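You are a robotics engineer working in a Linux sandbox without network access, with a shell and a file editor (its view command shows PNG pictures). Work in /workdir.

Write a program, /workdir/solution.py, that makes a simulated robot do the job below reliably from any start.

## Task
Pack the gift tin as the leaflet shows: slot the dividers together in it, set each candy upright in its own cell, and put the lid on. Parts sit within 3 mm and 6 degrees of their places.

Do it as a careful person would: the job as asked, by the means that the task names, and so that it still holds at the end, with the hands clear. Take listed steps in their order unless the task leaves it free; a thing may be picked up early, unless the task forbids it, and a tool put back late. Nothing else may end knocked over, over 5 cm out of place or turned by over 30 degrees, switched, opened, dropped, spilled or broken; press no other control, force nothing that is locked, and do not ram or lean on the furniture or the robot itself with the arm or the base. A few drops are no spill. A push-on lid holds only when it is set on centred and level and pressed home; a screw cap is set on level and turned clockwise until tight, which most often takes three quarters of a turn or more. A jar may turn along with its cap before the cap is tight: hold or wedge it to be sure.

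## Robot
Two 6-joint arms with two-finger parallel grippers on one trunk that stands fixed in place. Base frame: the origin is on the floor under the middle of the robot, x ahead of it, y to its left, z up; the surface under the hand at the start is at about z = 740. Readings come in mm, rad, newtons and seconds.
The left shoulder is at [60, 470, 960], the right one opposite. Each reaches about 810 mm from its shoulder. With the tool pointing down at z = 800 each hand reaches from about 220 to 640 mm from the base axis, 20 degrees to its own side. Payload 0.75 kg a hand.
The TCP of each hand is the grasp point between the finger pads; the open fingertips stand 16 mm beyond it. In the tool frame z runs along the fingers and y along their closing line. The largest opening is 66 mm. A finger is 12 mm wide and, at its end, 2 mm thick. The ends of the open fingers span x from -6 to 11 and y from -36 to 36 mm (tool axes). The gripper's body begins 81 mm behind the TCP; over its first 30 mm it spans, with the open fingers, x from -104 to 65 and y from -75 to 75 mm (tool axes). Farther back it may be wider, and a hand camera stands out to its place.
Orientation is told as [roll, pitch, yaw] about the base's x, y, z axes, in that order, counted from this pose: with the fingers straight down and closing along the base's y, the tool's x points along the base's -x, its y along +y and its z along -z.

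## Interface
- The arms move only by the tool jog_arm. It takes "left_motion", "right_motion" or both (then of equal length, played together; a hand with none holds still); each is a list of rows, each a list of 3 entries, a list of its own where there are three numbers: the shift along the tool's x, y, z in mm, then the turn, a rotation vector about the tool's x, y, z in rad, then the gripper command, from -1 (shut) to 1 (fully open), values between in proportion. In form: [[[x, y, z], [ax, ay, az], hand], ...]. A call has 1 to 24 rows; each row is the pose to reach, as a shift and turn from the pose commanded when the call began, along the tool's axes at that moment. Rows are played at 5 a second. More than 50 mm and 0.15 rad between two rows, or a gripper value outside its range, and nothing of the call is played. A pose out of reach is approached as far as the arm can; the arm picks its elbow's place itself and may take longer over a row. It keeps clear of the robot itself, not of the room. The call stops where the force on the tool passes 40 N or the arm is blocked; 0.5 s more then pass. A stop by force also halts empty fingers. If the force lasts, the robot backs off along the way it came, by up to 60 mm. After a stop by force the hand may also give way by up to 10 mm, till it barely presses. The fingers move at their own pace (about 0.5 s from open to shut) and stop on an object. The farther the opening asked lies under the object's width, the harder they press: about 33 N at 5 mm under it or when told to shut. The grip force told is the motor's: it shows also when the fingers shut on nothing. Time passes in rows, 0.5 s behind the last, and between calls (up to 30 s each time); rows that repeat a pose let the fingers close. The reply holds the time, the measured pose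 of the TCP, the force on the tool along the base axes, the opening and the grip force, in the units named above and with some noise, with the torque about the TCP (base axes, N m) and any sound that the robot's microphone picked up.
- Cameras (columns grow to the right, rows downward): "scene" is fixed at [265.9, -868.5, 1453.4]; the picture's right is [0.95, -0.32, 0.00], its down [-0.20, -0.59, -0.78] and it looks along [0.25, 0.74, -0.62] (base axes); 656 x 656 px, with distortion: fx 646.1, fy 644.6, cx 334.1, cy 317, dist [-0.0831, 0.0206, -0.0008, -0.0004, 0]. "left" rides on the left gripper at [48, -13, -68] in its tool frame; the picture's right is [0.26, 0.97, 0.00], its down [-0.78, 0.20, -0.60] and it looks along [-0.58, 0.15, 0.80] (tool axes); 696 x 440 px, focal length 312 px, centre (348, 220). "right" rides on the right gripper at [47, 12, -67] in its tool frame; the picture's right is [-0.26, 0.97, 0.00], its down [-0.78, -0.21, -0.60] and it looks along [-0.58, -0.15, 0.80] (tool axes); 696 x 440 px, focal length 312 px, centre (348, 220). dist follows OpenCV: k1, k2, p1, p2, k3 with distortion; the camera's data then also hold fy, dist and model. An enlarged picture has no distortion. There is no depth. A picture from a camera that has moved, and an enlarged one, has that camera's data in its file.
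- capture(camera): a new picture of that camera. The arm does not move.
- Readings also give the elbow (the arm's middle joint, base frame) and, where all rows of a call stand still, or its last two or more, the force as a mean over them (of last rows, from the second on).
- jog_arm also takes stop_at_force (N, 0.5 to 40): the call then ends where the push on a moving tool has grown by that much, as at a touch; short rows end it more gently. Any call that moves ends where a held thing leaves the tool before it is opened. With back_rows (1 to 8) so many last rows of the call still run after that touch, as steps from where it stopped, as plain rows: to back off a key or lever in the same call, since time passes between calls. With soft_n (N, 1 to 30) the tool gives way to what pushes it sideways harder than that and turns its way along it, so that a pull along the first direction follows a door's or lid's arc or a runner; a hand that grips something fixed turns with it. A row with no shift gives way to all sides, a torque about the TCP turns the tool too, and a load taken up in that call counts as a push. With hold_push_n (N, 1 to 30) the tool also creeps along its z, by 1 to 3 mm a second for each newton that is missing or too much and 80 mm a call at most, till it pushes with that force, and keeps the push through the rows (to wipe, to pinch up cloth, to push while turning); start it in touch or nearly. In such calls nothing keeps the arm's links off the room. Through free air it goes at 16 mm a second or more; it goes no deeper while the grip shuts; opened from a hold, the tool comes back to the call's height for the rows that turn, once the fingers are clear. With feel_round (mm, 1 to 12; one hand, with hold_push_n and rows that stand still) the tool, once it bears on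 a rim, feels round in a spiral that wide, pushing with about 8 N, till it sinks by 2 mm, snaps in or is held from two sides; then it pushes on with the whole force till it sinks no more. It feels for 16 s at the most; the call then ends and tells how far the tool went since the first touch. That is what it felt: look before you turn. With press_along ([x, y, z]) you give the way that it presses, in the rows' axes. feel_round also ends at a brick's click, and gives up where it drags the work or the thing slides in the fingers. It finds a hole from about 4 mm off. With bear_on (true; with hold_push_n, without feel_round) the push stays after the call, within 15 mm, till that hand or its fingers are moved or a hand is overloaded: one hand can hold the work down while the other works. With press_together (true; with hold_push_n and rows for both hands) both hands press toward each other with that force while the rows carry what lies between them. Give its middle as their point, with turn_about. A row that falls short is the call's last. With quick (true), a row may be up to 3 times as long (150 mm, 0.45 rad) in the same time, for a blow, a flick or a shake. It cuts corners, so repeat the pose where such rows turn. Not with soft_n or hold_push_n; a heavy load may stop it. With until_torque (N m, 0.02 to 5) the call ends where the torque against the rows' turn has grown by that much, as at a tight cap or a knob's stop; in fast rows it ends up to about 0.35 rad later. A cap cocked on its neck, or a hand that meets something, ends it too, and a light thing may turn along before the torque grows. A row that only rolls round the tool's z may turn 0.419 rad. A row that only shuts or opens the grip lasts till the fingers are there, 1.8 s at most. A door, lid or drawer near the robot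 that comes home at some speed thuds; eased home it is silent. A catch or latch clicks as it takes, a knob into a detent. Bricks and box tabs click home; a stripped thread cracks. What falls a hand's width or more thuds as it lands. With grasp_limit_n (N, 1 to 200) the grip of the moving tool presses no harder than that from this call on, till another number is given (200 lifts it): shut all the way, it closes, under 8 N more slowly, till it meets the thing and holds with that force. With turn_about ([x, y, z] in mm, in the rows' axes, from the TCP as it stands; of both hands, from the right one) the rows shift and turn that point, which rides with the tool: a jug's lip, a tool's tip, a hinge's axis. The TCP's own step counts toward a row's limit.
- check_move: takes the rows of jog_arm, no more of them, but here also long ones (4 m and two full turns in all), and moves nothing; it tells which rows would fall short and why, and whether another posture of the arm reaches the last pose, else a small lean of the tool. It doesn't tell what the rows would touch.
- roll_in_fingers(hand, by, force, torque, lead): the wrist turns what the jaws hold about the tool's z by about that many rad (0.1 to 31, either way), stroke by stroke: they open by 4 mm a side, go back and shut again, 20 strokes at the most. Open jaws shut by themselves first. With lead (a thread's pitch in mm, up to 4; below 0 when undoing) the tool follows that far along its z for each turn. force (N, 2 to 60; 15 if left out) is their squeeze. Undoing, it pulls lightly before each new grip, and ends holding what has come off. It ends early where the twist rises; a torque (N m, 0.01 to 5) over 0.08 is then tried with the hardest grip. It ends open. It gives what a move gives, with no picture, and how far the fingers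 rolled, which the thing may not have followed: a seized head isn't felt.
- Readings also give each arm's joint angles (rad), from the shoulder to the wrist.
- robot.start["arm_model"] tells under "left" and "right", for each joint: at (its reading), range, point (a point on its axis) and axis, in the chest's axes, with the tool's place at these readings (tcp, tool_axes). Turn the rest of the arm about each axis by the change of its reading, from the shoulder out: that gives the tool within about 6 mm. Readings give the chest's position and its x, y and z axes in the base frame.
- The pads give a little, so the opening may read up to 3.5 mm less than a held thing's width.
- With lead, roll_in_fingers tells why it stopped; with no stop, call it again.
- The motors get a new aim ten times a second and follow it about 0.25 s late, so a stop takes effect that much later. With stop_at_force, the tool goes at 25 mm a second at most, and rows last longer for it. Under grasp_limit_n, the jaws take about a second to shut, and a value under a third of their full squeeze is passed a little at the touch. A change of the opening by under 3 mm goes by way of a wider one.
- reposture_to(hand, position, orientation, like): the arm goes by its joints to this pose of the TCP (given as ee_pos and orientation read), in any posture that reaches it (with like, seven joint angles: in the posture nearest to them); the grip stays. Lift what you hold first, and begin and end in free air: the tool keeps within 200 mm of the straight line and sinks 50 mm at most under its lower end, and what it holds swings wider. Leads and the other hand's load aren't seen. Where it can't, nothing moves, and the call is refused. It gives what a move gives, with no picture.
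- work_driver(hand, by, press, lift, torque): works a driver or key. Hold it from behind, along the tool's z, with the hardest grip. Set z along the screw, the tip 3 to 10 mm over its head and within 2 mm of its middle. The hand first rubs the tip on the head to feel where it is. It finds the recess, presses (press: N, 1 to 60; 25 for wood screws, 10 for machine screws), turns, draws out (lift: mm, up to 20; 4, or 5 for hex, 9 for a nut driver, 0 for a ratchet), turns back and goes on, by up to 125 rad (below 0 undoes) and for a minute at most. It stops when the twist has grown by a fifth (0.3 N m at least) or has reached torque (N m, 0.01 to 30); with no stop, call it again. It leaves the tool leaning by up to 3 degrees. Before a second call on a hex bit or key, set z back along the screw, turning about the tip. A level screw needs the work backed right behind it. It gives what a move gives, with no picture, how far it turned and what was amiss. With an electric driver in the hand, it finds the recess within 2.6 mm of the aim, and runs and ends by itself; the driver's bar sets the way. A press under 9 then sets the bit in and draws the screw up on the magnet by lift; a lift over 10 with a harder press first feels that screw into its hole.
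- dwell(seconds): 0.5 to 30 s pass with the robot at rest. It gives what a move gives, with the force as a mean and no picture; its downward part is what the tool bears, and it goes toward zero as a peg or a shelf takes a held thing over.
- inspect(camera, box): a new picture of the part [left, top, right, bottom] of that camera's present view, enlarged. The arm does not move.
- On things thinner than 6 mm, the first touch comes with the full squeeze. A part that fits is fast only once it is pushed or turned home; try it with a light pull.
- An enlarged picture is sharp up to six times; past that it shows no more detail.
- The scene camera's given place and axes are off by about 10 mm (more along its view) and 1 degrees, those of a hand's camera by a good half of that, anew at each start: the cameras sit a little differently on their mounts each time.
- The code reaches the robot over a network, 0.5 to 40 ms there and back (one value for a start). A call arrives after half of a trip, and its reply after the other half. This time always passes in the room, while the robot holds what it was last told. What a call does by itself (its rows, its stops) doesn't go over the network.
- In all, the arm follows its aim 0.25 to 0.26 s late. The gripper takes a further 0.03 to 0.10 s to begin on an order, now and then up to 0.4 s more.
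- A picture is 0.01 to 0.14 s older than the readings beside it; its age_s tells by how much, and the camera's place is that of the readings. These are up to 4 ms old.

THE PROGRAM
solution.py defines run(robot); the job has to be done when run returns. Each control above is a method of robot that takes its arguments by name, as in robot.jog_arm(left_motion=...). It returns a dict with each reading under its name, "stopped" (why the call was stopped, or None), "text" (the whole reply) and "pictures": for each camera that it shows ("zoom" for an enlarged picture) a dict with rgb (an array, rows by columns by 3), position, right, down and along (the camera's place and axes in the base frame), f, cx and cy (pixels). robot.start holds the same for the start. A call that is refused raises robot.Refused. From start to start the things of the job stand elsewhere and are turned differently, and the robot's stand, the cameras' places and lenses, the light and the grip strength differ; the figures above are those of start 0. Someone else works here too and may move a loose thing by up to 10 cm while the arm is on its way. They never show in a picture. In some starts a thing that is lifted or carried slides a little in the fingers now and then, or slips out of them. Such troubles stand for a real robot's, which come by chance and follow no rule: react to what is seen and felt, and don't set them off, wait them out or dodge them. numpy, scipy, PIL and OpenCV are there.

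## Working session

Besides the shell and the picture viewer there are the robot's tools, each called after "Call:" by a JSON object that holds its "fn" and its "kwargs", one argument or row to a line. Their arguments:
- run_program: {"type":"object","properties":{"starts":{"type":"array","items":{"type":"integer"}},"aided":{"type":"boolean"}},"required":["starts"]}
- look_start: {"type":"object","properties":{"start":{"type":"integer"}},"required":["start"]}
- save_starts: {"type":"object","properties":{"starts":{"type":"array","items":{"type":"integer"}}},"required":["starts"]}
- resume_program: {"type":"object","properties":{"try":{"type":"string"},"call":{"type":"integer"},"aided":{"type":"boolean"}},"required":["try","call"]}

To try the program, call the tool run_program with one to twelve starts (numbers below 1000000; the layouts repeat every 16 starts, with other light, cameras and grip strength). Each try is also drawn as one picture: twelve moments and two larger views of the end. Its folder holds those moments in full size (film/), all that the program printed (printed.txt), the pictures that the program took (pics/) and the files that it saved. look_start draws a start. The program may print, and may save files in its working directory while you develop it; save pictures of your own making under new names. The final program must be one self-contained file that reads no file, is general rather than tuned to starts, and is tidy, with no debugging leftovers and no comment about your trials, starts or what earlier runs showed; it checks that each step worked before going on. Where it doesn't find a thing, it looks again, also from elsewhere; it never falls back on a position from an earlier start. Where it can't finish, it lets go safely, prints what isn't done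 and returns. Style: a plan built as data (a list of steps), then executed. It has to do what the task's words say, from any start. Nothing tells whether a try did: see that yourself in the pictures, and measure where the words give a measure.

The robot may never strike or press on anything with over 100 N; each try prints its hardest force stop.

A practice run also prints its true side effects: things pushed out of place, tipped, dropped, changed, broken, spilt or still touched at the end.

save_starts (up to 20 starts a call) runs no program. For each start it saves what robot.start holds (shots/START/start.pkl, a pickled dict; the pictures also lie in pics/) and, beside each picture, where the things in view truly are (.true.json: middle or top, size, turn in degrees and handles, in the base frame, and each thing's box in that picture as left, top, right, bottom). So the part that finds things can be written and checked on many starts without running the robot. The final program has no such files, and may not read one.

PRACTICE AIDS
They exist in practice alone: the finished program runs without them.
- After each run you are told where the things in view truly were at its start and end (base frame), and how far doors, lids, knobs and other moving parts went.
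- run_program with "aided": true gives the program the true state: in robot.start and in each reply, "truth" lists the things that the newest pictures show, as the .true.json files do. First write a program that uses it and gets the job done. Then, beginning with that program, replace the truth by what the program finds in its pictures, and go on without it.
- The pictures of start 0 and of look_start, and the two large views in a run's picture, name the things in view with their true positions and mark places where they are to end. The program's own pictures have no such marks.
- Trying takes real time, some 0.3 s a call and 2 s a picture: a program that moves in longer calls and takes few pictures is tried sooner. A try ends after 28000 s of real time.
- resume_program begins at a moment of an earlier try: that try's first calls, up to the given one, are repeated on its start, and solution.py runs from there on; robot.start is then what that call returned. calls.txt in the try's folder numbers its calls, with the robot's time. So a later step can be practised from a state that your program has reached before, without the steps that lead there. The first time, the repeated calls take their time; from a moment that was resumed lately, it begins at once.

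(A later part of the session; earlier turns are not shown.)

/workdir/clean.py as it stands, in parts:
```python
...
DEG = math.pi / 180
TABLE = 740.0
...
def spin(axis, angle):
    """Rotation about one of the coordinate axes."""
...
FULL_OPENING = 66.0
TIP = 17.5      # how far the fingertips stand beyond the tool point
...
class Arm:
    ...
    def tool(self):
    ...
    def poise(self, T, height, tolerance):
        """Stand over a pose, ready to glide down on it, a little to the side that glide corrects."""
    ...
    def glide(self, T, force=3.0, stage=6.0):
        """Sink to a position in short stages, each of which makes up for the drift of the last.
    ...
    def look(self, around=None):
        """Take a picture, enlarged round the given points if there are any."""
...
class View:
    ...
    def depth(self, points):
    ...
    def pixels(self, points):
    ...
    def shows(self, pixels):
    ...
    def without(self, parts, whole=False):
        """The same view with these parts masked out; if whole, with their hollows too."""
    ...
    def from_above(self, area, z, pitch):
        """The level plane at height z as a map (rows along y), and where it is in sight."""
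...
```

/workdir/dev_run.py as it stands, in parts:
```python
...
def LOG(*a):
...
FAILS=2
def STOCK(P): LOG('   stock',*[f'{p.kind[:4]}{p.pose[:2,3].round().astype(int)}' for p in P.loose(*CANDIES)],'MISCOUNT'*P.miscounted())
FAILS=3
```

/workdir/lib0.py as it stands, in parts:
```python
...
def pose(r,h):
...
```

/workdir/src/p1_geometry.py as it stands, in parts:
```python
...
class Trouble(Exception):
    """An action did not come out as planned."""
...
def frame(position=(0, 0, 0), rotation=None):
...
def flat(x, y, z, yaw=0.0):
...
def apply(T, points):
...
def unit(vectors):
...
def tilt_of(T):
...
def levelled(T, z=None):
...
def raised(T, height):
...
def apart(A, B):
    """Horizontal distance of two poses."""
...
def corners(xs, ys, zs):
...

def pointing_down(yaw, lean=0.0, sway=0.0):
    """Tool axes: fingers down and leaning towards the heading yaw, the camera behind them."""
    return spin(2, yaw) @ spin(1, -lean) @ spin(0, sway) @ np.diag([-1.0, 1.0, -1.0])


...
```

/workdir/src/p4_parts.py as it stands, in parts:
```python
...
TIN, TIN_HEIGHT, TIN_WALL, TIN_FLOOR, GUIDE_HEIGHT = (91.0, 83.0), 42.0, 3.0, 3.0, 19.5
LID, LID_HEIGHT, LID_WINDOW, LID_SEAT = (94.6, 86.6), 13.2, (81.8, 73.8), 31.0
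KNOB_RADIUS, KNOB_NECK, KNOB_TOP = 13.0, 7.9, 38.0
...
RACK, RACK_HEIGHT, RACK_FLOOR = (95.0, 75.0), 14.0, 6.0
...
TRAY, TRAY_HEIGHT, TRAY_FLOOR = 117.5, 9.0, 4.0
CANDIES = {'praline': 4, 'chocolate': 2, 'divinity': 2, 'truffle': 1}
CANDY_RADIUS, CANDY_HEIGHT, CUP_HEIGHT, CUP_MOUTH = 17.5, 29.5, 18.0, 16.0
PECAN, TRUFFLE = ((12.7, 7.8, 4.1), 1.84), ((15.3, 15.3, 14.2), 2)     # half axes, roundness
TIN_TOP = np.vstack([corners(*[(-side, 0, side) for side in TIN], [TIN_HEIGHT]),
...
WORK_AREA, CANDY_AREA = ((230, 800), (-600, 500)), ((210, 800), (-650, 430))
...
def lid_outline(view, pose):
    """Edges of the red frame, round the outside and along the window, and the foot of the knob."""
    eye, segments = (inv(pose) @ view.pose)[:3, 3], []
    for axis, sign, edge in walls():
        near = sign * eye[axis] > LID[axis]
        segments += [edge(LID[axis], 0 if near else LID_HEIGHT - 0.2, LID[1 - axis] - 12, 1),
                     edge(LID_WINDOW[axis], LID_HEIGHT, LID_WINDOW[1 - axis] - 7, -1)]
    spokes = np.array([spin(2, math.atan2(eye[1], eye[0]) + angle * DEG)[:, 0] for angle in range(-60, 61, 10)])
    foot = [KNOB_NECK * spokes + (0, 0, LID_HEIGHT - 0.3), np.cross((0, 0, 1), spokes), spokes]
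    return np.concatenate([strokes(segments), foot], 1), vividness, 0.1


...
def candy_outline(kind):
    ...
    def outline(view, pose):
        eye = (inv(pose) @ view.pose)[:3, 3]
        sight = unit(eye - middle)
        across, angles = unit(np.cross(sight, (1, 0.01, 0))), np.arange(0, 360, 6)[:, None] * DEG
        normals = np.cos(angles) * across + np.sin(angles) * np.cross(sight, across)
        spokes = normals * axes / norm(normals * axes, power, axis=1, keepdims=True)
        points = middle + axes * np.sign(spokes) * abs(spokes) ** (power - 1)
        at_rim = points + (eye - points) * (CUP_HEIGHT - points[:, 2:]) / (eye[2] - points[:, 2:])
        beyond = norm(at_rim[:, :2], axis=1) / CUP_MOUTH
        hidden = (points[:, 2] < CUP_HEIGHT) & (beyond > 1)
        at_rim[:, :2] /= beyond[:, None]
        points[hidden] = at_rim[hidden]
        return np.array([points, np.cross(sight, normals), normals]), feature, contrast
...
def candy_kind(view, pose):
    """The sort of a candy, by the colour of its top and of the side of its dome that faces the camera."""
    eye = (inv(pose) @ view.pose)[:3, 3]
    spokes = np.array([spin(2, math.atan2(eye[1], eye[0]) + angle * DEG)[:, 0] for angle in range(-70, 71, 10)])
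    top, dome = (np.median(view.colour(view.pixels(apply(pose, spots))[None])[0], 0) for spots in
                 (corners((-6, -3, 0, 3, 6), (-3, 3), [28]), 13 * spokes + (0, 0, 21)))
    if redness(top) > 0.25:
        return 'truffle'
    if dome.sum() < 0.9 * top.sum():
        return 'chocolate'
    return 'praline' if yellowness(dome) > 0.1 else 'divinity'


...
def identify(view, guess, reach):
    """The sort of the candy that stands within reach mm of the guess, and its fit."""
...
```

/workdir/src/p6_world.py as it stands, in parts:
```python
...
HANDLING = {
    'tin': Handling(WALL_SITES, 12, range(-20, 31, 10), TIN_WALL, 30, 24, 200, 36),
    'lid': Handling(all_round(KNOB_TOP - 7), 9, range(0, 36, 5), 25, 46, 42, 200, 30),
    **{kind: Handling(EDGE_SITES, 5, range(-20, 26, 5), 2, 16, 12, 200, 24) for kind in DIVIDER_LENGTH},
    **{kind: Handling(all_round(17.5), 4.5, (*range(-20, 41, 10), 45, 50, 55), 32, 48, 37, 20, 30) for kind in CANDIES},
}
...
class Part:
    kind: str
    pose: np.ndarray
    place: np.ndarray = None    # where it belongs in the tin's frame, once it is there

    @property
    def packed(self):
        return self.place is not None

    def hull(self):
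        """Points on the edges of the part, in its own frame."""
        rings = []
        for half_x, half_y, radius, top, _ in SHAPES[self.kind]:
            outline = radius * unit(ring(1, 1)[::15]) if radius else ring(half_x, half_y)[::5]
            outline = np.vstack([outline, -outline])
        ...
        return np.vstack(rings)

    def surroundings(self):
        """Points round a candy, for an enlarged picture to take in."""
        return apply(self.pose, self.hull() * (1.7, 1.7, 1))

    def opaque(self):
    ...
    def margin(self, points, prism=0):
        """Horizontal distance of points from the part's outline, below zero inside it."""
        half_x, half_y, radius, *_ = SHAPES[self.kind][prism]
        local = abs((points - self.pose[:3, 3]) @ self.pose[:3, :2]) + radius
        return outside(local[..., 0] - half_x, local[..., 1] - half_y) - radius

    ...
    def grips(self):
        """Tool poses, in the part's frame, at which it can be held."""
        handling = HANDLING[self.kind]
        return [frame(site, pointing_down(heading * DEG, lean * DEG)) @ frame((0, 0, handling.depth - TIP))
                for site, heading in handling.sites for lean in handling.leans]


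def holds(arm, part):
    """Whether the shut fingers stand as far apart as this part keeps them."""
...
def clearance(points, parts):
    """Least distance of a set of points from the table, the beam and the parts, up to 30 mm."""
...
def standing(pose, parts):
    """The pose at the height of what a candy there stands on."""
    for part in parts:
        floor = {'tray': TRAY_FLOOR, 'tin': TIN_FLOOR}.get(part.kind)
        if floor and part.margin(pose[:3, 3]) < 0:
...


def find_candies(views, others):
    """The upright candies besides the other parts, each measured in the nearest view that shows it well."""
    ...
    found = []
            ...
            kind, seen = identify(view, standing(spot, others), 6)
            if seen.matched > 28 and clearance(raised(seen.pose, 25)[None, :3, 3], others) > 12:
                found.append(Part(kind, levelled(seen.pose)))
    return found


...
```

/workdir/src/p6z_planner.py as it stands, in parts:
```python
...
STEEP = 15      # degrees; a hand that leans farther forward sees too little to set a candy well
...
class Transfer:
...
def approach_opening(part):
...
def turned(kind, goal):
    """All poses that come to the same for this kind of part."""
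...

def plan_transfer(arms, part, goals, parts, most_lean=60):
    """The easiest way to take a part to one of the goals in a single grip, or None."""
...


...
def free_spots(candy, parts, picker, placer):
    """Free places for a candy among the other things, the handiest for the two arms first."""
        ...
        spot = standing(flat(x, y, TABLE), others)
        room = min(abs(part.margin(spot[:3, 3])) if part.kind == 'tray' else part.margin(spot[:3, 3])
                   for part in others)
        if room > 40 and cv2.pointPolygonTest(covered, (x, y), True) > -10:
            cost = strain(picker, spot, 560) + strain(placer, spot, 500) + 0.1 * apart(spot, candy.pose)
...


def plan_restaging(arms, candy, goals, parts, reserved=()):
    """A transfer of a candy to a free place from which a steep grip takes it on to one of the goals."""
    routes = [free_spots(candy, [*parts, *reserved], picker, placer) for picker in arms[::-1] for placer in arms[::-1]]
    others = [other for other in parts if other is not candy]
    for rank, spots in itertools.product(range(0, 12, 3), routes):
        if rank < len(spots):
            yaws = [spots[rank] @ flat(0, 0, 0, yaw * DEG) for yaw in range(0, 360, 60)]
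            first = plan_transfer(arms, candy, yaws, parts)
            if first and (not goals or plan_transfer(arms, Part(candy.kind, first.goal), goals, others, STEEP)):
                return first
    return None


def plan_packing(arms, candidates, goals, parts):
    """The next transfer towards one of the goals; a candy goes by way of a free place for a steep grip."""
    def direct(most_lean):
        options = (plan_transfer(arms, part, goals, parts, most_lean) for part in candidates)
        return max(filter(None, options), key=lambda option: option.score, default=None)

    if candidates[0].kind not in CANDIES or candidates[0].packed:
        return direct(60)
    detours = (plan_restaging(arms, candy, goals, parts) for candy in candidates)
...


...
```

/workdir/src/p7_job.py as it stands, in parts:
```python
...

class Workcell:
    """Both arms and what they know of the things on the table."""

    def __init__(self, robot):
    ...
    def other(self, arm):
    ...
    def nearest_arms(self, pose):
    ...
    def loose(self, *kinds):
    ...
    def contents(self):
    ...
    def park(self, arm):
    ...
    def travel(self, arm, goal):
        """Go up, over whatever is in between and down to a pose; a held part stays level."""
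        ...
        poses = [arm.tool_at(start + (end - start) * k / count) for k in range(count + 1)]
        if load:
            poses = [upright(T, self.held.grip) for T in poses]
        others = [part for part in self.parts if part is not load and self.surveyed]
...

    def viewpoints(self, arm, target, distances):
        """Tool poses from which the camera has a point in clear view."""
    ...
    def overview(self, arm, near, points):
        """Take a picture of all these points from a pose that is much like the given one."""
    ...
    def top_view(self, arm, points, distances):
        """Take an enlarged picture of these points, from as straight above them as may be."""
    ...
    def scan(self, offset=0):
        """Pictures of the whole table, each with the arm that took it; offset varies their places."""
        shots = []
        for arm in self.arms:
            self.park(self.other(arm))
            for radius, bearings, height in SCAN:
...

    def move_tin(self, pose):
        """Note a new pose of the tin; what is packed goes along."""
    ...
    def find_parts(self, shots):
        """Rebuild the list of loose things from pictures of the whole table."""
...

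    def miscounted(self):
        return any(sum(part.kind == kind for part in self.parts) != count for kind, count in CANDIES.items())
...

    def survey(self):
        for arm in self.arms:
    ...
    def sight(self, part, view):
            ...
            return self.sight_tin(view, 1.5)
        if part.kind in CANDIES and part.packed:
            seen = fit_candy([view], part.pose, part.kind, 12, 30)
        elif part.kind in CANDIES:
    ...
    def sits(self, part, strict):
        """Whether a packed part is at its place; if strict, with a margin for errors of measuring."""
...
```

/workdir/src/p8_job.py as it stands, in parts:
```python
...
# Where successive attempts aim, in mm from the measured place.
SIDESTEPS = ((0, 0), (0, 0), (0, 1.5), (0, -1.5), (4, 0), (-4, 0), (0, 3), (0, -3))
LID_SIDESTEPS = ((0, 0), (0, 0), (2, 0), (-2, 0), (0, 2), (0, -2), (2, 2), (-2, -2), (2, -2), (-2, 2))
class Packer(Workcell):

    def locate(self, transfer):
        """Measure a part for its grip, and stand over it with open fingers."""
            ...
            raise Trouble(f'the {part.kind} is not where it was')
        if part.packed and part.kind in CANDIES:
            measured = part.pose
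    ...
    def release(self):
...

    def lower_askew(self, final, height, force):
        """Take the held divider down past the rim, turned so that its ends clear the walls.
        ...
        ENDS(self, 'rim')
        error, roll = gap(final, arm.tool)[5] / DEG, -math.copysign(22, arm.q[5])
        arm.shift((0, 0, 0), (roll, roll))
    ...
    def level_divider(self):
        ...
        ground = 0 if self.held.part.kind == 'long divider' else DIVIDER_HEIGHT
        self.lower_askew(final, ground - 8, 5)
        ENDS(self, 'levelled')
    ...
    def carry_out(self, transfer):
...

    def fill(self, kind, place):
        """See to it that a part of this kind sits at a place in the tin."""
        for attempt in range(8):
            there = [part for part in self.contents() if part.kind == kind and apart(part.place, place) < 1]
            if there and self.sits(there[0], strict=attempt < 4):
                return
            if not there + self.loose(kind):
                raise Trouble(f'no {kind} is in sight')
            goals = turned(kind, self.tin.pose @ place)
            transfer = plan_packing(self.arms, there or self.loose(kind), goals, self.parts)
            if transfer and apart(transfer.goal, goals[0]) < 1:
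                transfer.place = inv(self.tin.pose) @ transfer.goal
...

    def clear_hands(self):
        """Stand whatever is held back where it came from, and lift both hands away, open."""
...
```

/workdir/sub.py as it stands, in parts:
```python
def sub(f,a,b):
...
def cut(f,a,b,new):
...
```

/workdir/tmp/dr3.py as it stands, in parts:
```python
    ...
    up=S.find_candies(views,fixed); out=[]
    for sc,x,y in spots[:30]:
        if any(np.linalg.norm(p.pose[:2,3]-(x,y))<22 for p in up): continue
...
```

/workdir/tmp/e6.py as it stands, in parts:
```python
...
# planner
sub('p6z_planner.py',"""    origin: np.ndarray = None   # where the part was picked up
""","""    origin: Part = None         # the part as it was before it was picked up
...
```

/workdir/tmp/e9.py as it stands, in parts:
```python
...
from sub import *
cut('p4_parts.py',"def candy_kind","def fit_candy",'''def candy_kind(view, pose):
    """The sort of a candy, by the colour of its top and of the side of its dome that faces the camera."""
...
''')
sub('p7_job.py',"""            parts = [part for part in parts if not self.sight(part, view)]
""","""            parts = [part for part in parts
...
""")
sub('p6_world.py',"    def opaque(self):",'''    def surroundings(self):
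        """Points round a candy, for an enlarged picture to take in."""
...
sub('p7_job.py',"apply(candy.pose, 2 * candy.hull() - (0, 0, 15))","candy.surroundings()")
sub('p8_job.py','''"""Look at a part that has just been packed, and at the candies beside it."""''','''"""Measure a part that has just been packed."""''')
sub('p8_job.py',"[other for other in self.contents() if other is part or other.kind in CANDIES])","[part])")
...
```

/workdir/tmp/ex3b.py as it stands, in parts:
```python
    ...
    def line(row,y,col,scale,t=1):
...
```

View /workdir/tmp/a.png

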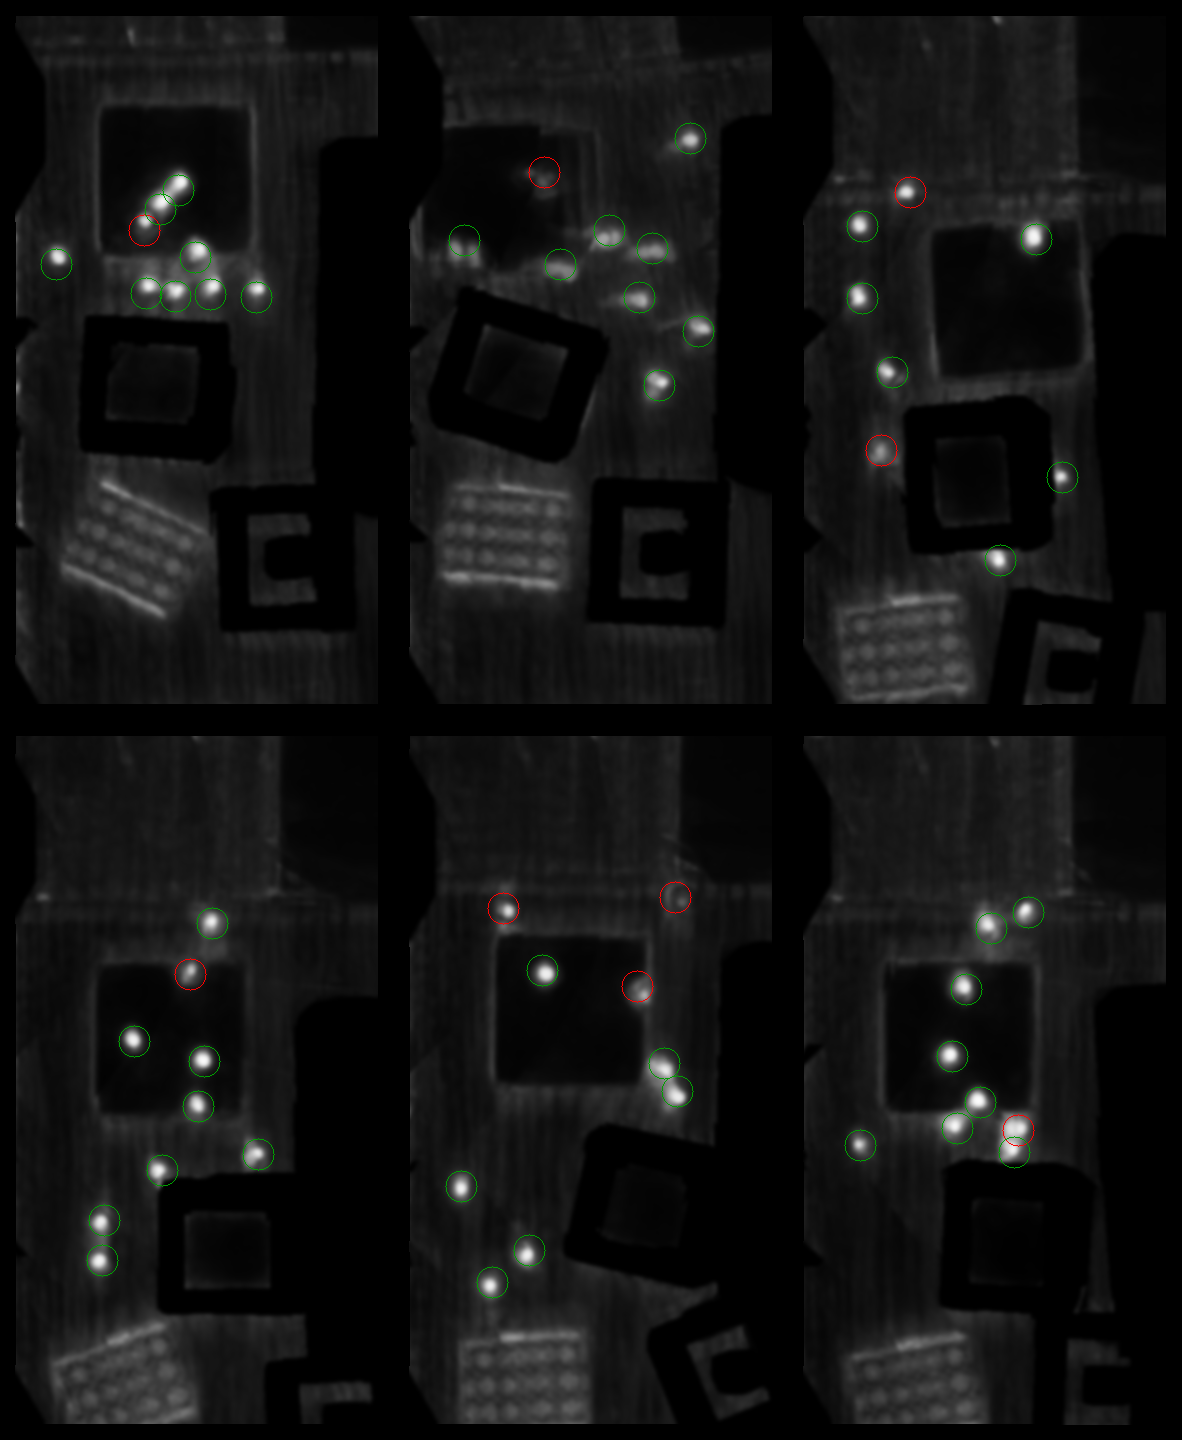

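```bash
cd /workdir && cat > tmp/blobs.py <<'E'
def round_spots(views, area):
    """Places at which the pictures show a closed outline the size of a candy, the clearest first."""
    pitch, total, weight = 1.5, 0, 0.05
    spokes = [spin(2, angle * DEG)[:2, 0] for angle in range(0, 360, 30)]
    grid = np.dstack(np.meshgrid(*(np.arange(low, high, pitch) for low, high in area)))
    for view in views:
        rgb, seen = view.from_above(area, TABLE + Z, pitch)
        dy, dx = np.gradient(cv2.GaussianBlur(np.log(rgb + 25), (0, 0), 0.7), axis=(0, 1))
        edges = []
        for x, y in spokes:
            band = np.zeros((33, 33), np.uint8)
            cv2.line(band, *(np.round(16 + r / pitch * np.array([x, y])).astype(int).tolist() for r in (12, 21)), 1)
            edges.append(cv2.dilate(np.minimum(norm(dx * x + dy * y, axis=2), CAP).astype(np.float32), band))
        near = cv2.erode(seen.astype(np.uint8), np.ones((9, 9))) / (1 + (norm(grid - view.pose[:2, 3], axis=2) / 200) ** 4)
        total, weight = total + near * np.log(np.sort(edges, 0)[:NS].mean(0) + FL), weight + near
    score = np.float32((total+0.05*np.log(FL+.015)) / weight)
    score = cv2.GaussianBlur(score, (0, 0), 2) - SU*cv2.GaussianBlur(score, (0, 0), 15)
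    peaks = np.argwhere(score == cv2.dilate(score, np.ones((25, 25))))
    DBG[:] = [score-np.median(score)]
    return sorted(((score[j, i]-np.median(score), *grid[j, i]) for j, i in peaks), reverse=True)
Z=19; CAP=0.12; DBG=[]; FL=0.01; SU=1; NS=4
E
sed -i 's/for sc,x,y in spots\[:30\]:/for sc,x,y in [s for s in spots if min(p.margin(np.array([s[1],s[2],740.])) for p in fixed if p.kind=="rack")>8][:30]:/' tmp/dr3.py
python tmp/dr3.py tmp/blobs.py "SU=0.6;NS=2" 2>&1 | cut -c1-170; python tmp/dr3.py tmp/blobs.py 2>&1 | cut -c1-170
```

```text
numpy/_core/_methods.py:134: RuntimeWarning: overflow encountered in reduce
  ret = umr_sum(arr, axis, dtype, out, keepdims, where=where)
<string>:15: RuntimeWarning: invalid value encountered in log
/workdir/tmp/dr3.py:17: RuntimeWarning: invalid value encountered in cast
  im=cv2.cvtColor(np.clip(S.DBG[0]*255,0,255).astype(np.uint8),cv2.COLOR_GRAY2RGB)
art48 t 3 upright 8 toppled 1 nan nan nan nan nan nan nan nan nan nan nan nan nan nan
art50 t 3 upright 14 toppled 1 nan nan nan nan nan nan nan nan nan nan nan nan nan nan
art53 t 3 upright 7 toppled 2 nan nan nan nan nan nan nan nan nan nan nan nan nan nan
art55 t 3 upright 9 toppled 1 nan nan nan nan nan nan nan nan nan nan nan nan nan nan
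art58 t 3 upright 7 toppled 3 nan nan nan nan nan nan nan nan nan nan nan nan nan nan
art60 t 3 upright 9 toppled 1 nan nan nan nan nan nan nan nan nan nan nan nan nan nan
numpy/_core/_methods.py:134: RuntimeWarning: overflow encountered in reduce
  ret = umr_sum(arr, axis, dtype, out, keepdims, where=where)
<string>:15: RuntimeWarning: invalid value encountered in log
/workdir/tmp/dr3.py:17: RuntimeWarning: invalid value encountered in cast
  im=cv2.cvtColor(np.clip(S.DBG[0]*255,0,255).astype(np.uint8),cv2.COLOR_GRAY2RGB)
art48 t 3 upright 8 toppled 1 nan nan nan nan nan nan nan nan nan nan nan nan nan nan
art50 t 3 upright 14 toppled 1 nan nan nan nan nan nan nan nan nan nan nan nan nan nan
art53 t 3 upright 7 toppled 2 nan nan nan nan nan nan nan nan nan nan nan nan nan nan
art55 t 3 upright 9 toppled 1 nan nan nan nan nan nan nan nan nan nan nan nan nan nan
art58 t 3 upright 7 toppled 3 nan nan nan nan nan nan nan nan nan nan nan nan nan nan
art60 t 3 upright 9 toppled 1 nan nan nan nan nan nan nan nan nan nan nan nan nan nan
```

```bash
cd /workdir && sed -i 's/astype(np.float32), band))/astype(np.float32), band, borderType=cv2.BORDER_REPLICATE))/' tmp/blobs.py
python tmp/dr3.py tmp/blobs.py "SU=0.6;NS=2" 2>&1 | cut -c1-170; python tmp/dr3.py tmp/blobs.py 2>&1 | cut -c1-170
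```

```text
art48 t 4 upright 8 toppled 1 1.39[ruffle 142 e15] 0.99 0.94 0.90 0.89 0.58 0.53 0.53 0.50 0.50 0.50 0.49 0.49 0.48
art50 t 3 upright 14 toppled 1 1.00 0.66 0.64 0.60 0.49 0.49 0.48 0.47 0.46 0.43 0.43 0.43[raline 142 e15] 0.42 0.41
art53 t 5 upright 7 toppled 2 1.61[colate 81 e7] 0.62 0.58 0.57 0.56 0.54 0.53 0.52 0.51 0.47 0.44 0.43 0.42 0.41
art55 t 9 upright 9 toppled 1 1.19[ candy 81 e7] 0.82 0.79 0.78 0.70 0.68 0.63 0.46 0.43 0.40 0.39 0.39 0.37 0.37
art58 t 4 upright 7 toppled 3 1.58[ candy 81 e7] 1.00[ candy 92 e18] 0.95 0.79 0.70[raline 142 e13] 0.64 0.61[raline 142 e14] 0.52 0.49 0.46 0.43 0.42 0.41 0.40
art60 t 4 upright 9 toppled 1 1.39[colate 82 e7] 0.85 0.65 0.64 0.62 0.56 0.55 0.53 0.51 0.50 0.48 0.46 0.46 0.45
art48 t 6 upright 8 toppled 1 1.22[ruffle 142 e15] 0.95 0.94 0.79 0.76 0.62 0.60 0.55 0.53 0.51 0.50 0.50 0.49 0.49
art50 t 4 upright 14 toppled 1 0.85 0.61 0.59 0.52 0.51 0.49 0.48 0.48[raline 142 e14] 0.48 0.44 0.40 0.40 0.38 0.38
art53 t 6 upright 7 toppled 2 1.28[colate 81 e7] 0.60 0.55 0.55 0.55 0.54 0.51 0.50 0.49 0.48 0.48 0.47 0.45 0.44
art55 t 15 upright 9 toppled 1 1.19[ candy 81 e7] 0.71 0.65 0.64 0.60 0.60 0.56 0.48 0.48 0.47 0.46 0.43 0.42 0.42
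art58 t 5 upright 7 toppled 3 1.26[ candy 81 e7] 0.98[ candy 92 e16] 0.73 0.70 0.62 0.60 0.58[raline 142 e12] 0.55 0.52 0.51[raline 142 e14] 0.50 0.47 0.44 0.43
art60 t 5 upright 9 toppled 1 0.95[colate 82 e7] 0.77 0.56 0.56 0.55 0.55 0.54 0.54 0.53 0.51 0.51 0.50 0.48 0.46
```

```bash
cd /workdir && cp -r src src_bak_0440 && cat > tmp/ed1.py <<'E'
from sub import *
# ---- vision of toppled candies
sub('p4_parts.py',"CANDY_RADIUS, CANDY_HEIGHT, CUP_HEIGHT, CUP_MOUTH = 17.5, 29.5, 18.0, 16.0\n",
"CANDY_RADIUS, CANDY_HEIGHT, CUP_HEIGHT, CUP_MOUTH, CUP_FOOT = 17.5, 29.5, 18.0, 16.0, 13.7\n"
"ON_SIDE, PROPPED, ON_HEAD = 81, 100, 142        # tilts, in degrees, at which a toppled candy rests\n")
open('/workdir/src/p4_parts.py','a').write('''def round_spots(views, area):
    """Places that show a closed outline the size of a candy, the clearest first."""
    pitch, total, weight = 1.5, 0, 0
    grid = np.dstack(np.meshgrid(*(np.arange(low, high, pitch) for low, high in area)))
    for view in views:
        rgb, seen = view.from_above(area, TABLE + 19, pitch)
        dy, dx = np.gradient(cv2.GaussianBlur(np.log(rgb + 25), (0, 0), 0.7), axis=(0, 1))
        edges = []
        for x, y, _ in spokes(range(0, 360, 30)):
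            ends = [(round(16 + x * radius / pitch), round(16 + y * radius / pitch)) for radius in (12, 21)]
            edges.append(cv2.dilate(np.float32(np.minimum(norm(dx * x + dy * y, axis=2), 0.12)),
                                    cv2.line(np.zeros((33, 33), np.uint8), *ends, 1), borderType=cv2.BORDER_REPLICATE))
        near = cv2.erode(np.uint8(seen), np.ones((9, 9))) / (1 + (norm(grid - view.pose[:2, 3], axis=2) / 200) ** 4)
        total, weight = total + near * np.log(0.4 + 40 * np.sort(edges, 0)[:2].mean(0)), weight + near
    closed = np.float32(total / (weight + 0.05))
    score = cv2.GaussianBlur(closed, (0, 0), 2) - 0.6 * cv2.GaussianBlur(closed, (0, 0), 15)
    peaks = (score > 0.1) & (score == cv2.dilate(score, np.ones((25, 25))))
    return [flat(x, y, TABLE) for x, y in grid[peaks][np.argsort(-score[peaks])]]


def resting(spot, heading, tilt):
    """Pose of a candy over a spot, tilted towards a heading; both angles are in degrees."""
    middle = spot[:3, 3] + (0, 0, 16.5 if tilt else CANDY_HEIGHT / 2)
    return frame(middle, spin(2, heading * DEG) @ spin(1, tilt * DEG)) @ frame((0, 0, -CANDY_HEIGHT / 2))


def grain(view, scale, blur):
    """The direction of the edges at each pixel, as a double angle; scale is in pixels to the mm."""
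    smooth = cv2.GaussianBlur(np.log(np.float32(view.rgb) + 25), (0, 0), blur * scale)
    down, right = np.gradient(smooth * scale, axis=(0, 1))
    tensor = np.stack([down ** 2 - right ** 2, -2 * down * right, down ** 2 + right ** 2], 2).sum(3)
    tensor = cv2.GaussianBlur(tensor, (0, 0), 0.6 * scale)
    return np.float32(tensor[..., :2] / (tensor[..., 2:] + 0.00025) * view.clear[..., None])


def cup_lines(eye):
    """Point, tangent and weight for the pleats of a toppled candy's cup, and for its rims and dome."""
    sight, flare = unit(eye - (0, 0, CANDY_HEIGHT / 2)), (CANDY_RADIUS - 0.4 - CUP_FOOT) / CUP_HEIGHT
    pleats, rims = [], []
    for spoke in spokes(range(0, 360, 10)):
        foot, slope, tangent = CUP_FOOT * spoke, flare * spoke + (0, 0, 1), (-spoke[1], spoke[0], 0)
        facing = (spoke - (0, 0, flare)) @ sight > 0
        pleats += [(*foot + z * slope, *slope, 1 if 0 < z < CUP_HEIGHT else -1) for z in (-4, 3, 7, 11, 15, 22) if facing]
        rims += [(*foot + z * slope, *tangent, 1.5) for z in (0, CUP_HEIGHT) if facing or z == 0 and sight[2] < -0.2]
    if sight[2] > -0.4:
        across = unit(np.cross(sight, (0, 0, 1)))
        rims += [(*radius * side + (0, 0, z), *unit((0, 0, 1) - taper * side), 2)
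                 for radius, z, taper in DOME for side in (across, -across)]
    return np.array(pleats), np.array(rims)


def fit_toppled(view, guesses, reach):
    """The likeliest pose of a toppled candy within reach mm of one of the guesses; None if none shows."""
    scale, steps = view.f / view.depth(guesses[0][:3, 3]), np.arange(-reach, reach + 0.1, 1.5)
    fields, shifts = (grain(view, scale, 0.2), grain(view, scale, 0.9)), corners(steps, steps, [0])
    top, found = 0.6, None
    for guess in guesses:
        scores, full = 0, 0
        for directions, lines in zip(fields, cup_lines((inv(guess) @ view.pose)[:3, 3])):
            points, ahead = apply(guess, lines[:, :3]), apply(guess, lines[:, :3] + lines[:, 3:6])
            x, y = unit(view.pixels(ahead) - view.pixels(points)).T
            seen = cv2.remap(directions, np.float32(view.pixels(points + shifts[:, None])), None, cv2.INTER_LINEAR)
            scores += (seen * np.column_stack([x * x - y * y, 2 * x * y]) * lines[:, 6:]).sum((1, 2))
            full += np.maximum(lines[:, 6], 0).sum()
        if scores.max() / full > top:
            top, found = scores.max() / full, frame(shifts[scores.argmax()]) @ guess
    LOG('   toppled', top, found is not None and found[:3, 2])
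    return found


''')
sub('p4_parts.py',"PECAN, TRUFFLE =","DOME = ((15.5, 19.5, 0.3), (14.8, 21, 0.6), (13.5, 22.5, 1), (12, 23.8, 1.5), (4, 29, 4), (1, 29.5, 20))\nPECAN, TRUFFLE =")
sub('p1_geometry.py',"def pointing_down(",'''def spokes(degrees, heading=0.0):
    """Level unit vectors at these angles from a heading."""
    angles = heading + np.array(degrees) * DEG
    return np.column_stack([np.cos(angles), np.sin(angles), 0 * angles])


def pointing_down(''')
sub('p4_parts.py',"""    spokes = np.array([spin(2, math.atan2(eye[1], eye[0]) + angle * DEG)[:, 0] for angle in range(-60, 61, 10)])
    foot = [KNOB_NECK * spokes + (0, 0, LID_HEIGHT - 0.3), np.cross((0, 0, 1), spokes), spokes]
""","""    facing = spokes(range(-60, 61, 10), math.atan2(eye[1], eye[0]))
    foot = [KNOB_NECK * facing + (0, 0, LID_HEIGHT - 0.3), np.cross((0, 0, 1), facing), facing]
""")
sub('p4_parts.py',"""        spokes = normals * axes / norm(normals * axes, power, axis=1, keepdims=True)
        points = middle + axes * np.sign(spokes) * abs(spokes) ** (power - 1)
""","""        rays = normals * axes / norm(normals * axes, power, axis=1, keepdims=True)
        points = middle + axes * np.sign(rays) * abs(rays) ** (power - 1)
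""")
sub('p4_parts.py',"""    spokes = np.array([spin(2, math.atan2(eye[1], eye[0]) + angle * DEG)[:, 0] for angle in range(-70, 71, 10)])
""","""    facing = spokes(range(-70, 71, 10), math.atan2(eye[1], eye[0]))
""")
sub('p4_parts.py',"13 * spokes + (0, 0, 21)","13 * facing + (0, 0, 21)")
# ---- world
sub('p6_world.py',"""    def hull(self):""","""    @property
    def toppled(self):
        return self.kind in CANDIES and tilt_of(self.pose) > 45 * DEG

    @property
    def middle(self):
        return self.pose @ frame((0, 0, CANDY_HEIGHT / 2 * (self.kind in CANDIES)))

    def hull(self):""")
sub('p6_world.py',"""    def surroundings(self):
        \"\"\"Points round a candy, for an enlarged picture to take in.\"\"\"
        return apply(self.pose, self.hull() * (1.7, 1.7, 1))
""","""    def surroundings(self, radii=1.7):
        \"\"\"Points round a candy, for an enlarged picture to take in.\"\"\"
        return self.middle[:3, 3] + self.hull() * (radii, radii, 1) - (0, 0, CANDY_HEIGHT / 2)
""")
sub('p6_world.py',"""        handling = HANDLING[self.kind]
        return [frame(site,""","""        handling = HANDLING[self.kind]
        if self.toppled:
            across = inv(self.pose) @ flat(*self.middle[:3, 3], math.atan2(self.pose[1, 2], self.pose[0, 2]))
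            return [across @ frame(rotation=pointing_down(heading, lean * DEG)) @ frame((0, 0, 6 - TIP))
                    for heading in (0, math.pi) for lean in range(-45, 56, 5)]
        return [frame(site,""")
sub('p6_world.py',"range(-20, 26, 5), 2, 16","range(-20, 21, 5), 2, 16")
sub('p6_world.py',"{'tray': TRAY_FLOOR, 'tin': TIN_FLOOR}.get(part.kind)","{'tray': TRAY_FLOOR, 'tin': TIN_FLOOR, 'rack': RACK_HEIGHT, 'lid': LID_HEIGHT}.get(part.kind)")
sub('p6_world.py',"""            if seen.matched > 28 and clearance(raised(seen.pose, 25)[None, :3, 3], others) > 12:
                found.append(Part(kind, levelled(seen.pose)))
    return found
""","""            if seen.matched > 28 and vacant(seen.pose, others):
                found.append(Part(kind, levelled(seen.pose)))
    return found
""")
sub('p6_world.py',"def find_candies(","""def vacant(spot, parts):
    \"\"\"Whether the known parts leave room for a candy at a spot.\"\"\"
    return clearance(raised(spot, 25)[None, :3, 3], parts) > 12


def find_candies(""")
# ---- planner
cut('p6z_planner.py',"def plan_restaging(","def plan_packing(",'''def plan_restaging(arms, candy, goals, parts, reserved=()):
    """A transfer of a candy to a free place from which a steep grip takes it on to one of the goals.

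    A toppled candy is turned as nearly upright on the way as one grip allows.
    """
    routes = [free_spots(candy, [*parts, *reserved], picker, placer) for picker in arms[::-1] for placer in arms[::-1]]
    others = [other for other in parts if other is not candy]
    tilts, step = ((0, 20, ON_SIDE, ON_HEAD), 30) if candy.toppled else ((0,), 60)
    for tilt, rank, spots in itertools.product(tilts, range(0, 12, 3), routes):
        if rank < len(spots):
            poses = [resting(spots[rank], heading, tilt) for heading in range(0, 360, step)]
            first = plan_transfer(arms, candy, poses, parts)
            if first and (not goals or plan_transfer(arms, Part(candy.kind, first.goal), goals, others, STEEP)):
                return first
    return None


''')
sub('p6z_planner.py',"def plan_transfer(arms, part, goals, parts, most_lean=60):","def plan_transfer(arms, part, goals, parts, most_lean=90):")
sub('p6z_planner.py',"def direct(most_lean):","def direct(most_lean=90):")
sub('p6z_planner.py',"direct(60)","direct()")
sub('p6z_planner.py',"""        room = min(abs(part.margin(spot[:3, 3])) if part.kind == 'tray' else part.margin(spot[:3, 3])
                   for part in others)
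""","""        room = min(abs(part.margin(spot[:3, 3])) if part.kind == 'tray' else part.margin(spot[:3, 3])
                   for part in others)
""")
sub('p6_world.py',"""        local = abs((points - self.pose[:3, 3]) @ self.pose[:3, :2]) + radius
""","""        local = abs((points - self.pose[:3, 3]) @ self.pose[:3, :2]) + radius
""")
# ---- workcell
sub('p7_job.py',"""        if load:
            poses = [upright""","""        if load and not self.held.origin.toppled:
            poses = [upright""")
cut('p7_job.py',"    def miscounted(self):","    def survey(self):",'''    def surplus(self):
        """By how many the known candies of each sort exceed their number."""
        return {kind: sum(part.kind == kind for part in self.parts) - count for kind, count in CANDIES.items()}

    def confirm(self, candy):
        """Look closely at a loose candy: correct its sort and pose, or strike it off."""
        self.parts.remove(candy)
        spot = standing(candy.middle, self.parts)
        arms = [arm for arm in self.nearest_arms(spot) if self.viewpoints(arm, candy.middle[:3, 3], CLOSE)]
        if not arms:
            return
        view = self.top_view(arms[0], candy.surroundings(2.3), CLOSE)
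        view = view.without(part for part in self.parts if part.kind in CANDIES and part.packed)
        kind, seen = identify(view, spot, 18)
        LOG('   confirm', candy.kind, spot[:2, 3], kind, seen.share, seen.pose[:2, 3])
        if seen.share > 0.6 and seen.matched > 28 and vacant(seen.pose, self.parts):
            candy.kind, pose = kind, levelled(seen.pose)
        else:
            pose = fit_toppled(view, [resting(spot, heading, tilt) for heading in range(0, 360, 10)
                                      for tilt in (ON_SIDE, PROPPED, ON_HEAD)], 21)
        if pose is not None:
            candy.pose = pose
            self.parts.append(candy)

    def seek_toppled(self, shots):
        """Look closely at round things for the candies that are missing."""
        spots = (standing(spot, self.parts) for spot in round_spots([view for _, view in shots], CANDY_AREA))
        for spot in itertools.islice((spot for spot in spots if vacant(spot, self.parts)), 20):
            missing = [kind for kind, surplus in self.surplus().items() if surplus < 0]
            if not missing:
                return
            self.parts.append(Part(missing[0], spot))
            self.confirm(self.parts[-1])

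    def take_stock(self, shots):
        """Find the loose things; while the candies don't add up, look closer and from elsewhere."""
        for offset in (6, -4, None):
            after_trouble = self.surveyed
            self.find_parts(shots)
            if after_trouble or any(self.surplus().values()):
                for candy in self.loose(*CANDIES):
                    self.confirm(candy)
                for candy in [part for part in self.parts if part.toppled]:
                    candy.kind = None
                    candy.kind = min(CANDIES, key=self.surplus().get)
                self.seek_toppled(shots)
            STOCK(self)
            if not any(self.surplus().values()) or offset is None:
                return
            shots = shots + self.scan(offset)

''')
sub('p7_job.py',"\n\nclass Workcell:","CLOSE = (200, 260)      # distances of the camera for a close look from above\n\n\nclass Workcell:")
sub('p7_job.py',"""        if part.kind in CANDIES and part.packed:
            seen""","""        if part.toppled:
            pose = fit_toppled(view, [part.pose], 15)
            part.pose = part.pose if pose is None else pose
            return pose is not None
        if part.kind in CANDIES and part.packed:
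            seen""")
# ---- job
cut('p8_job.py',"    def locate(self","        if part.packed and part.kind in CANDIES:",'''    def hover(self, transfer):
        transfer.arm.opening = approach_opening(transfer.part)
        self.travel(transfer.arm, raised(transfer.part.pose @ transfer.grip, HANDLING[transfer.part.kind].hover))

    def locate(self, transfer):
        """Measure a part for its grip, and stand over it with open fingers."""
        arm, part, before = transfer.arm, transfer.part, transfer.part.pose
        from_hover = part.kind in CANDIES and not part.toppled
        self.park(self.other(arm))
        if from_hover:
            self.hover(transfer)
            view = arm.look()
        elif part.toppled:
            view = self.top_view(arm, part.surroundings(), CLOSE)
        else:
            arm.opening = FULL_OPENING
            view = self.overview(arm, before @ transfer.grip, apply(before, part.hull() * (1.1, 1, 1)))
        if not self.sight(part, view):
            raise Trouble(f'the {part.kind} is not where it was')
        if not from_hover:
            self.hover(transfer)
''')
sub('p8_job.py',"SIDESTEPS = ((0, 0), (0, 0), (0, 1.5), (0, -1.5), (4, 0), (-4, 0), (0, 3), (0, -3))",
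"SIDESTEPS = ((0, 0), (0, 0), (0, 1.5), (0, -1.5), (4, 0), (-4, 0), (0, 3), (0, -3), (8, 0), (-8, 0))")
sub('p8_job.py',"def lower_askew(self, final, height, force):","def lower_askew(self, final, height, force, skew=22):")
sub('p8_job.py',"-math.copysign(22, arm.q[5])","-math.copysign(skew, arm.q[5])")
sub('p8_job.py',"self.lower_askew(final, ground - 8, 5)","self.lower_askew(final, ground - 8, 5, 30)")
sub('p8_job.py',"""    def fill(self, kind, place):
        \"\"\"See to it that a part of this kind sits at a place in the tin.\"\"\"
        for attempt in range(8):
            there = [part for part in self.contents() if part.kind == kind and apart(part.place, place) < 1]
            if there and self.sits(there[0], strict=attempt < 4):
                return
            if not there + self.loose(kind):
                raise Trouble(f'no {kind} is in sight')
            goals = turned(kind, self.tin.pose @ place)
            transfer = plan_packing(self.arms, there or self.loose(kind), goals, self.parts)
""","""    def make_ready(self, kind):
        \"\"\"The loose parts of a kind that can be packed; strays leave the tin, and a toppled one is stood up.\"\"\"
        for _ in range(8):
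            ready = [part for part in self.loose(kind) if not part.toppled]
            strays = [part for part in self.loose(*CANDIES) if self.tin.margin(part.middle[:3, 3]) < 0]
            if ready and not strays:
                return ready
            if not strays + self.loose(kind):
                raise Trouble(f'no {kind} is in sight')
            candy = (strays + self.loose(kind))[0]
            self.carry_out(plan_restaging(self.arms, candy, [], self.parts))
            self.confirm(candy)
        raise Trouble(f'the {kind} does not stand up')

    def fill(self, kind, place):
        \"\"\"See to it that a part of this kind sits at a place in the tin.\"\"\"
        for attempt in range(8):
            there = [part for part in self.contents() if part.kind == kind and apart(part.place, place) < 1]
            if there and self.sits(there[0], strict=attempt < 4):
                return
            candidates = there or self.make_ready(kind)
            goals = turned(kind, self.tin.pose @ place)
            transfer = plan_packing(self.arms, candidates, goals, self.parts)
""")
cut('p8_job.py',"    def clear_hands(self):","        for arm in self.arms:\n            if arm.opening == 0",'''    def put_back(self):
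        """Stand the held part where it came from."""
        held, arm = self.held, self.held.arm
        held.goal, held.place = held.origin.pose, None
        for sidestep in (0, 1.5, -1.5, 3, -3):
            final = held.goal @ frame((0, sidestep, 0)) @ held.grip
            self.travel(arm, raised(final, 50))
            arm.poise(final, 50, 0.4 * DEG)
            arm.glide(raised(final, -3), 5)
            if arm.tool[2, 3] < final[2, 3] + 4:
                break
        self.release()

    def clear_hands(self):
        """Put back whatever is held, and lift both hands away, open."""
        held = self.held
        if held and holds(held.arm, held.part):
            self.put_back()
        elif held and held.part is self.tin:
            self.move_tin(levelled(held.arm.tool @ inv(held.grip), TABLE))
        self.held = None
''')
E
python tmp/ed1.py && sed -i "s/'MISCOUNT'\*P.miscounted()/'MISCOUNT'*any(P.surplus().values())/; s/{p.kind\[:4\]}{p.pose/{p.kind[:4]}{\"!\"*p.toppled}{p.pose/" dev_run.py && python build.py dev_run.py dbg.py && tail -30 src/p4_parts.py | head -5 && grep -n "miscounted" -r src tmp/*.py *.py | grep -v -E "^tmp/sol|^clean|^solution|ed1" | head
```

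```text
        foot, slope, tangent = CUP_FOOT * spoke, flare * spoke + (0, 0, 1), (-spoke[1], spoke[0], 0)
        facing = (spoke - (0, 0, flare)) @ sight > 0
        pleats += [(*foot + z * slope, *slope, 1 if 0 < z < CUP_HEIGHT else -1) for z in (-4, 3, 7, 11, 15, 22) if facing]
        rims += [(*foot + z * slope, *tangent, 1.5) for z in (0, CUP_HEIGHT) if facing or z == 0 and sight[2] < -0.2]
    if sight[2] > -0.4:
```

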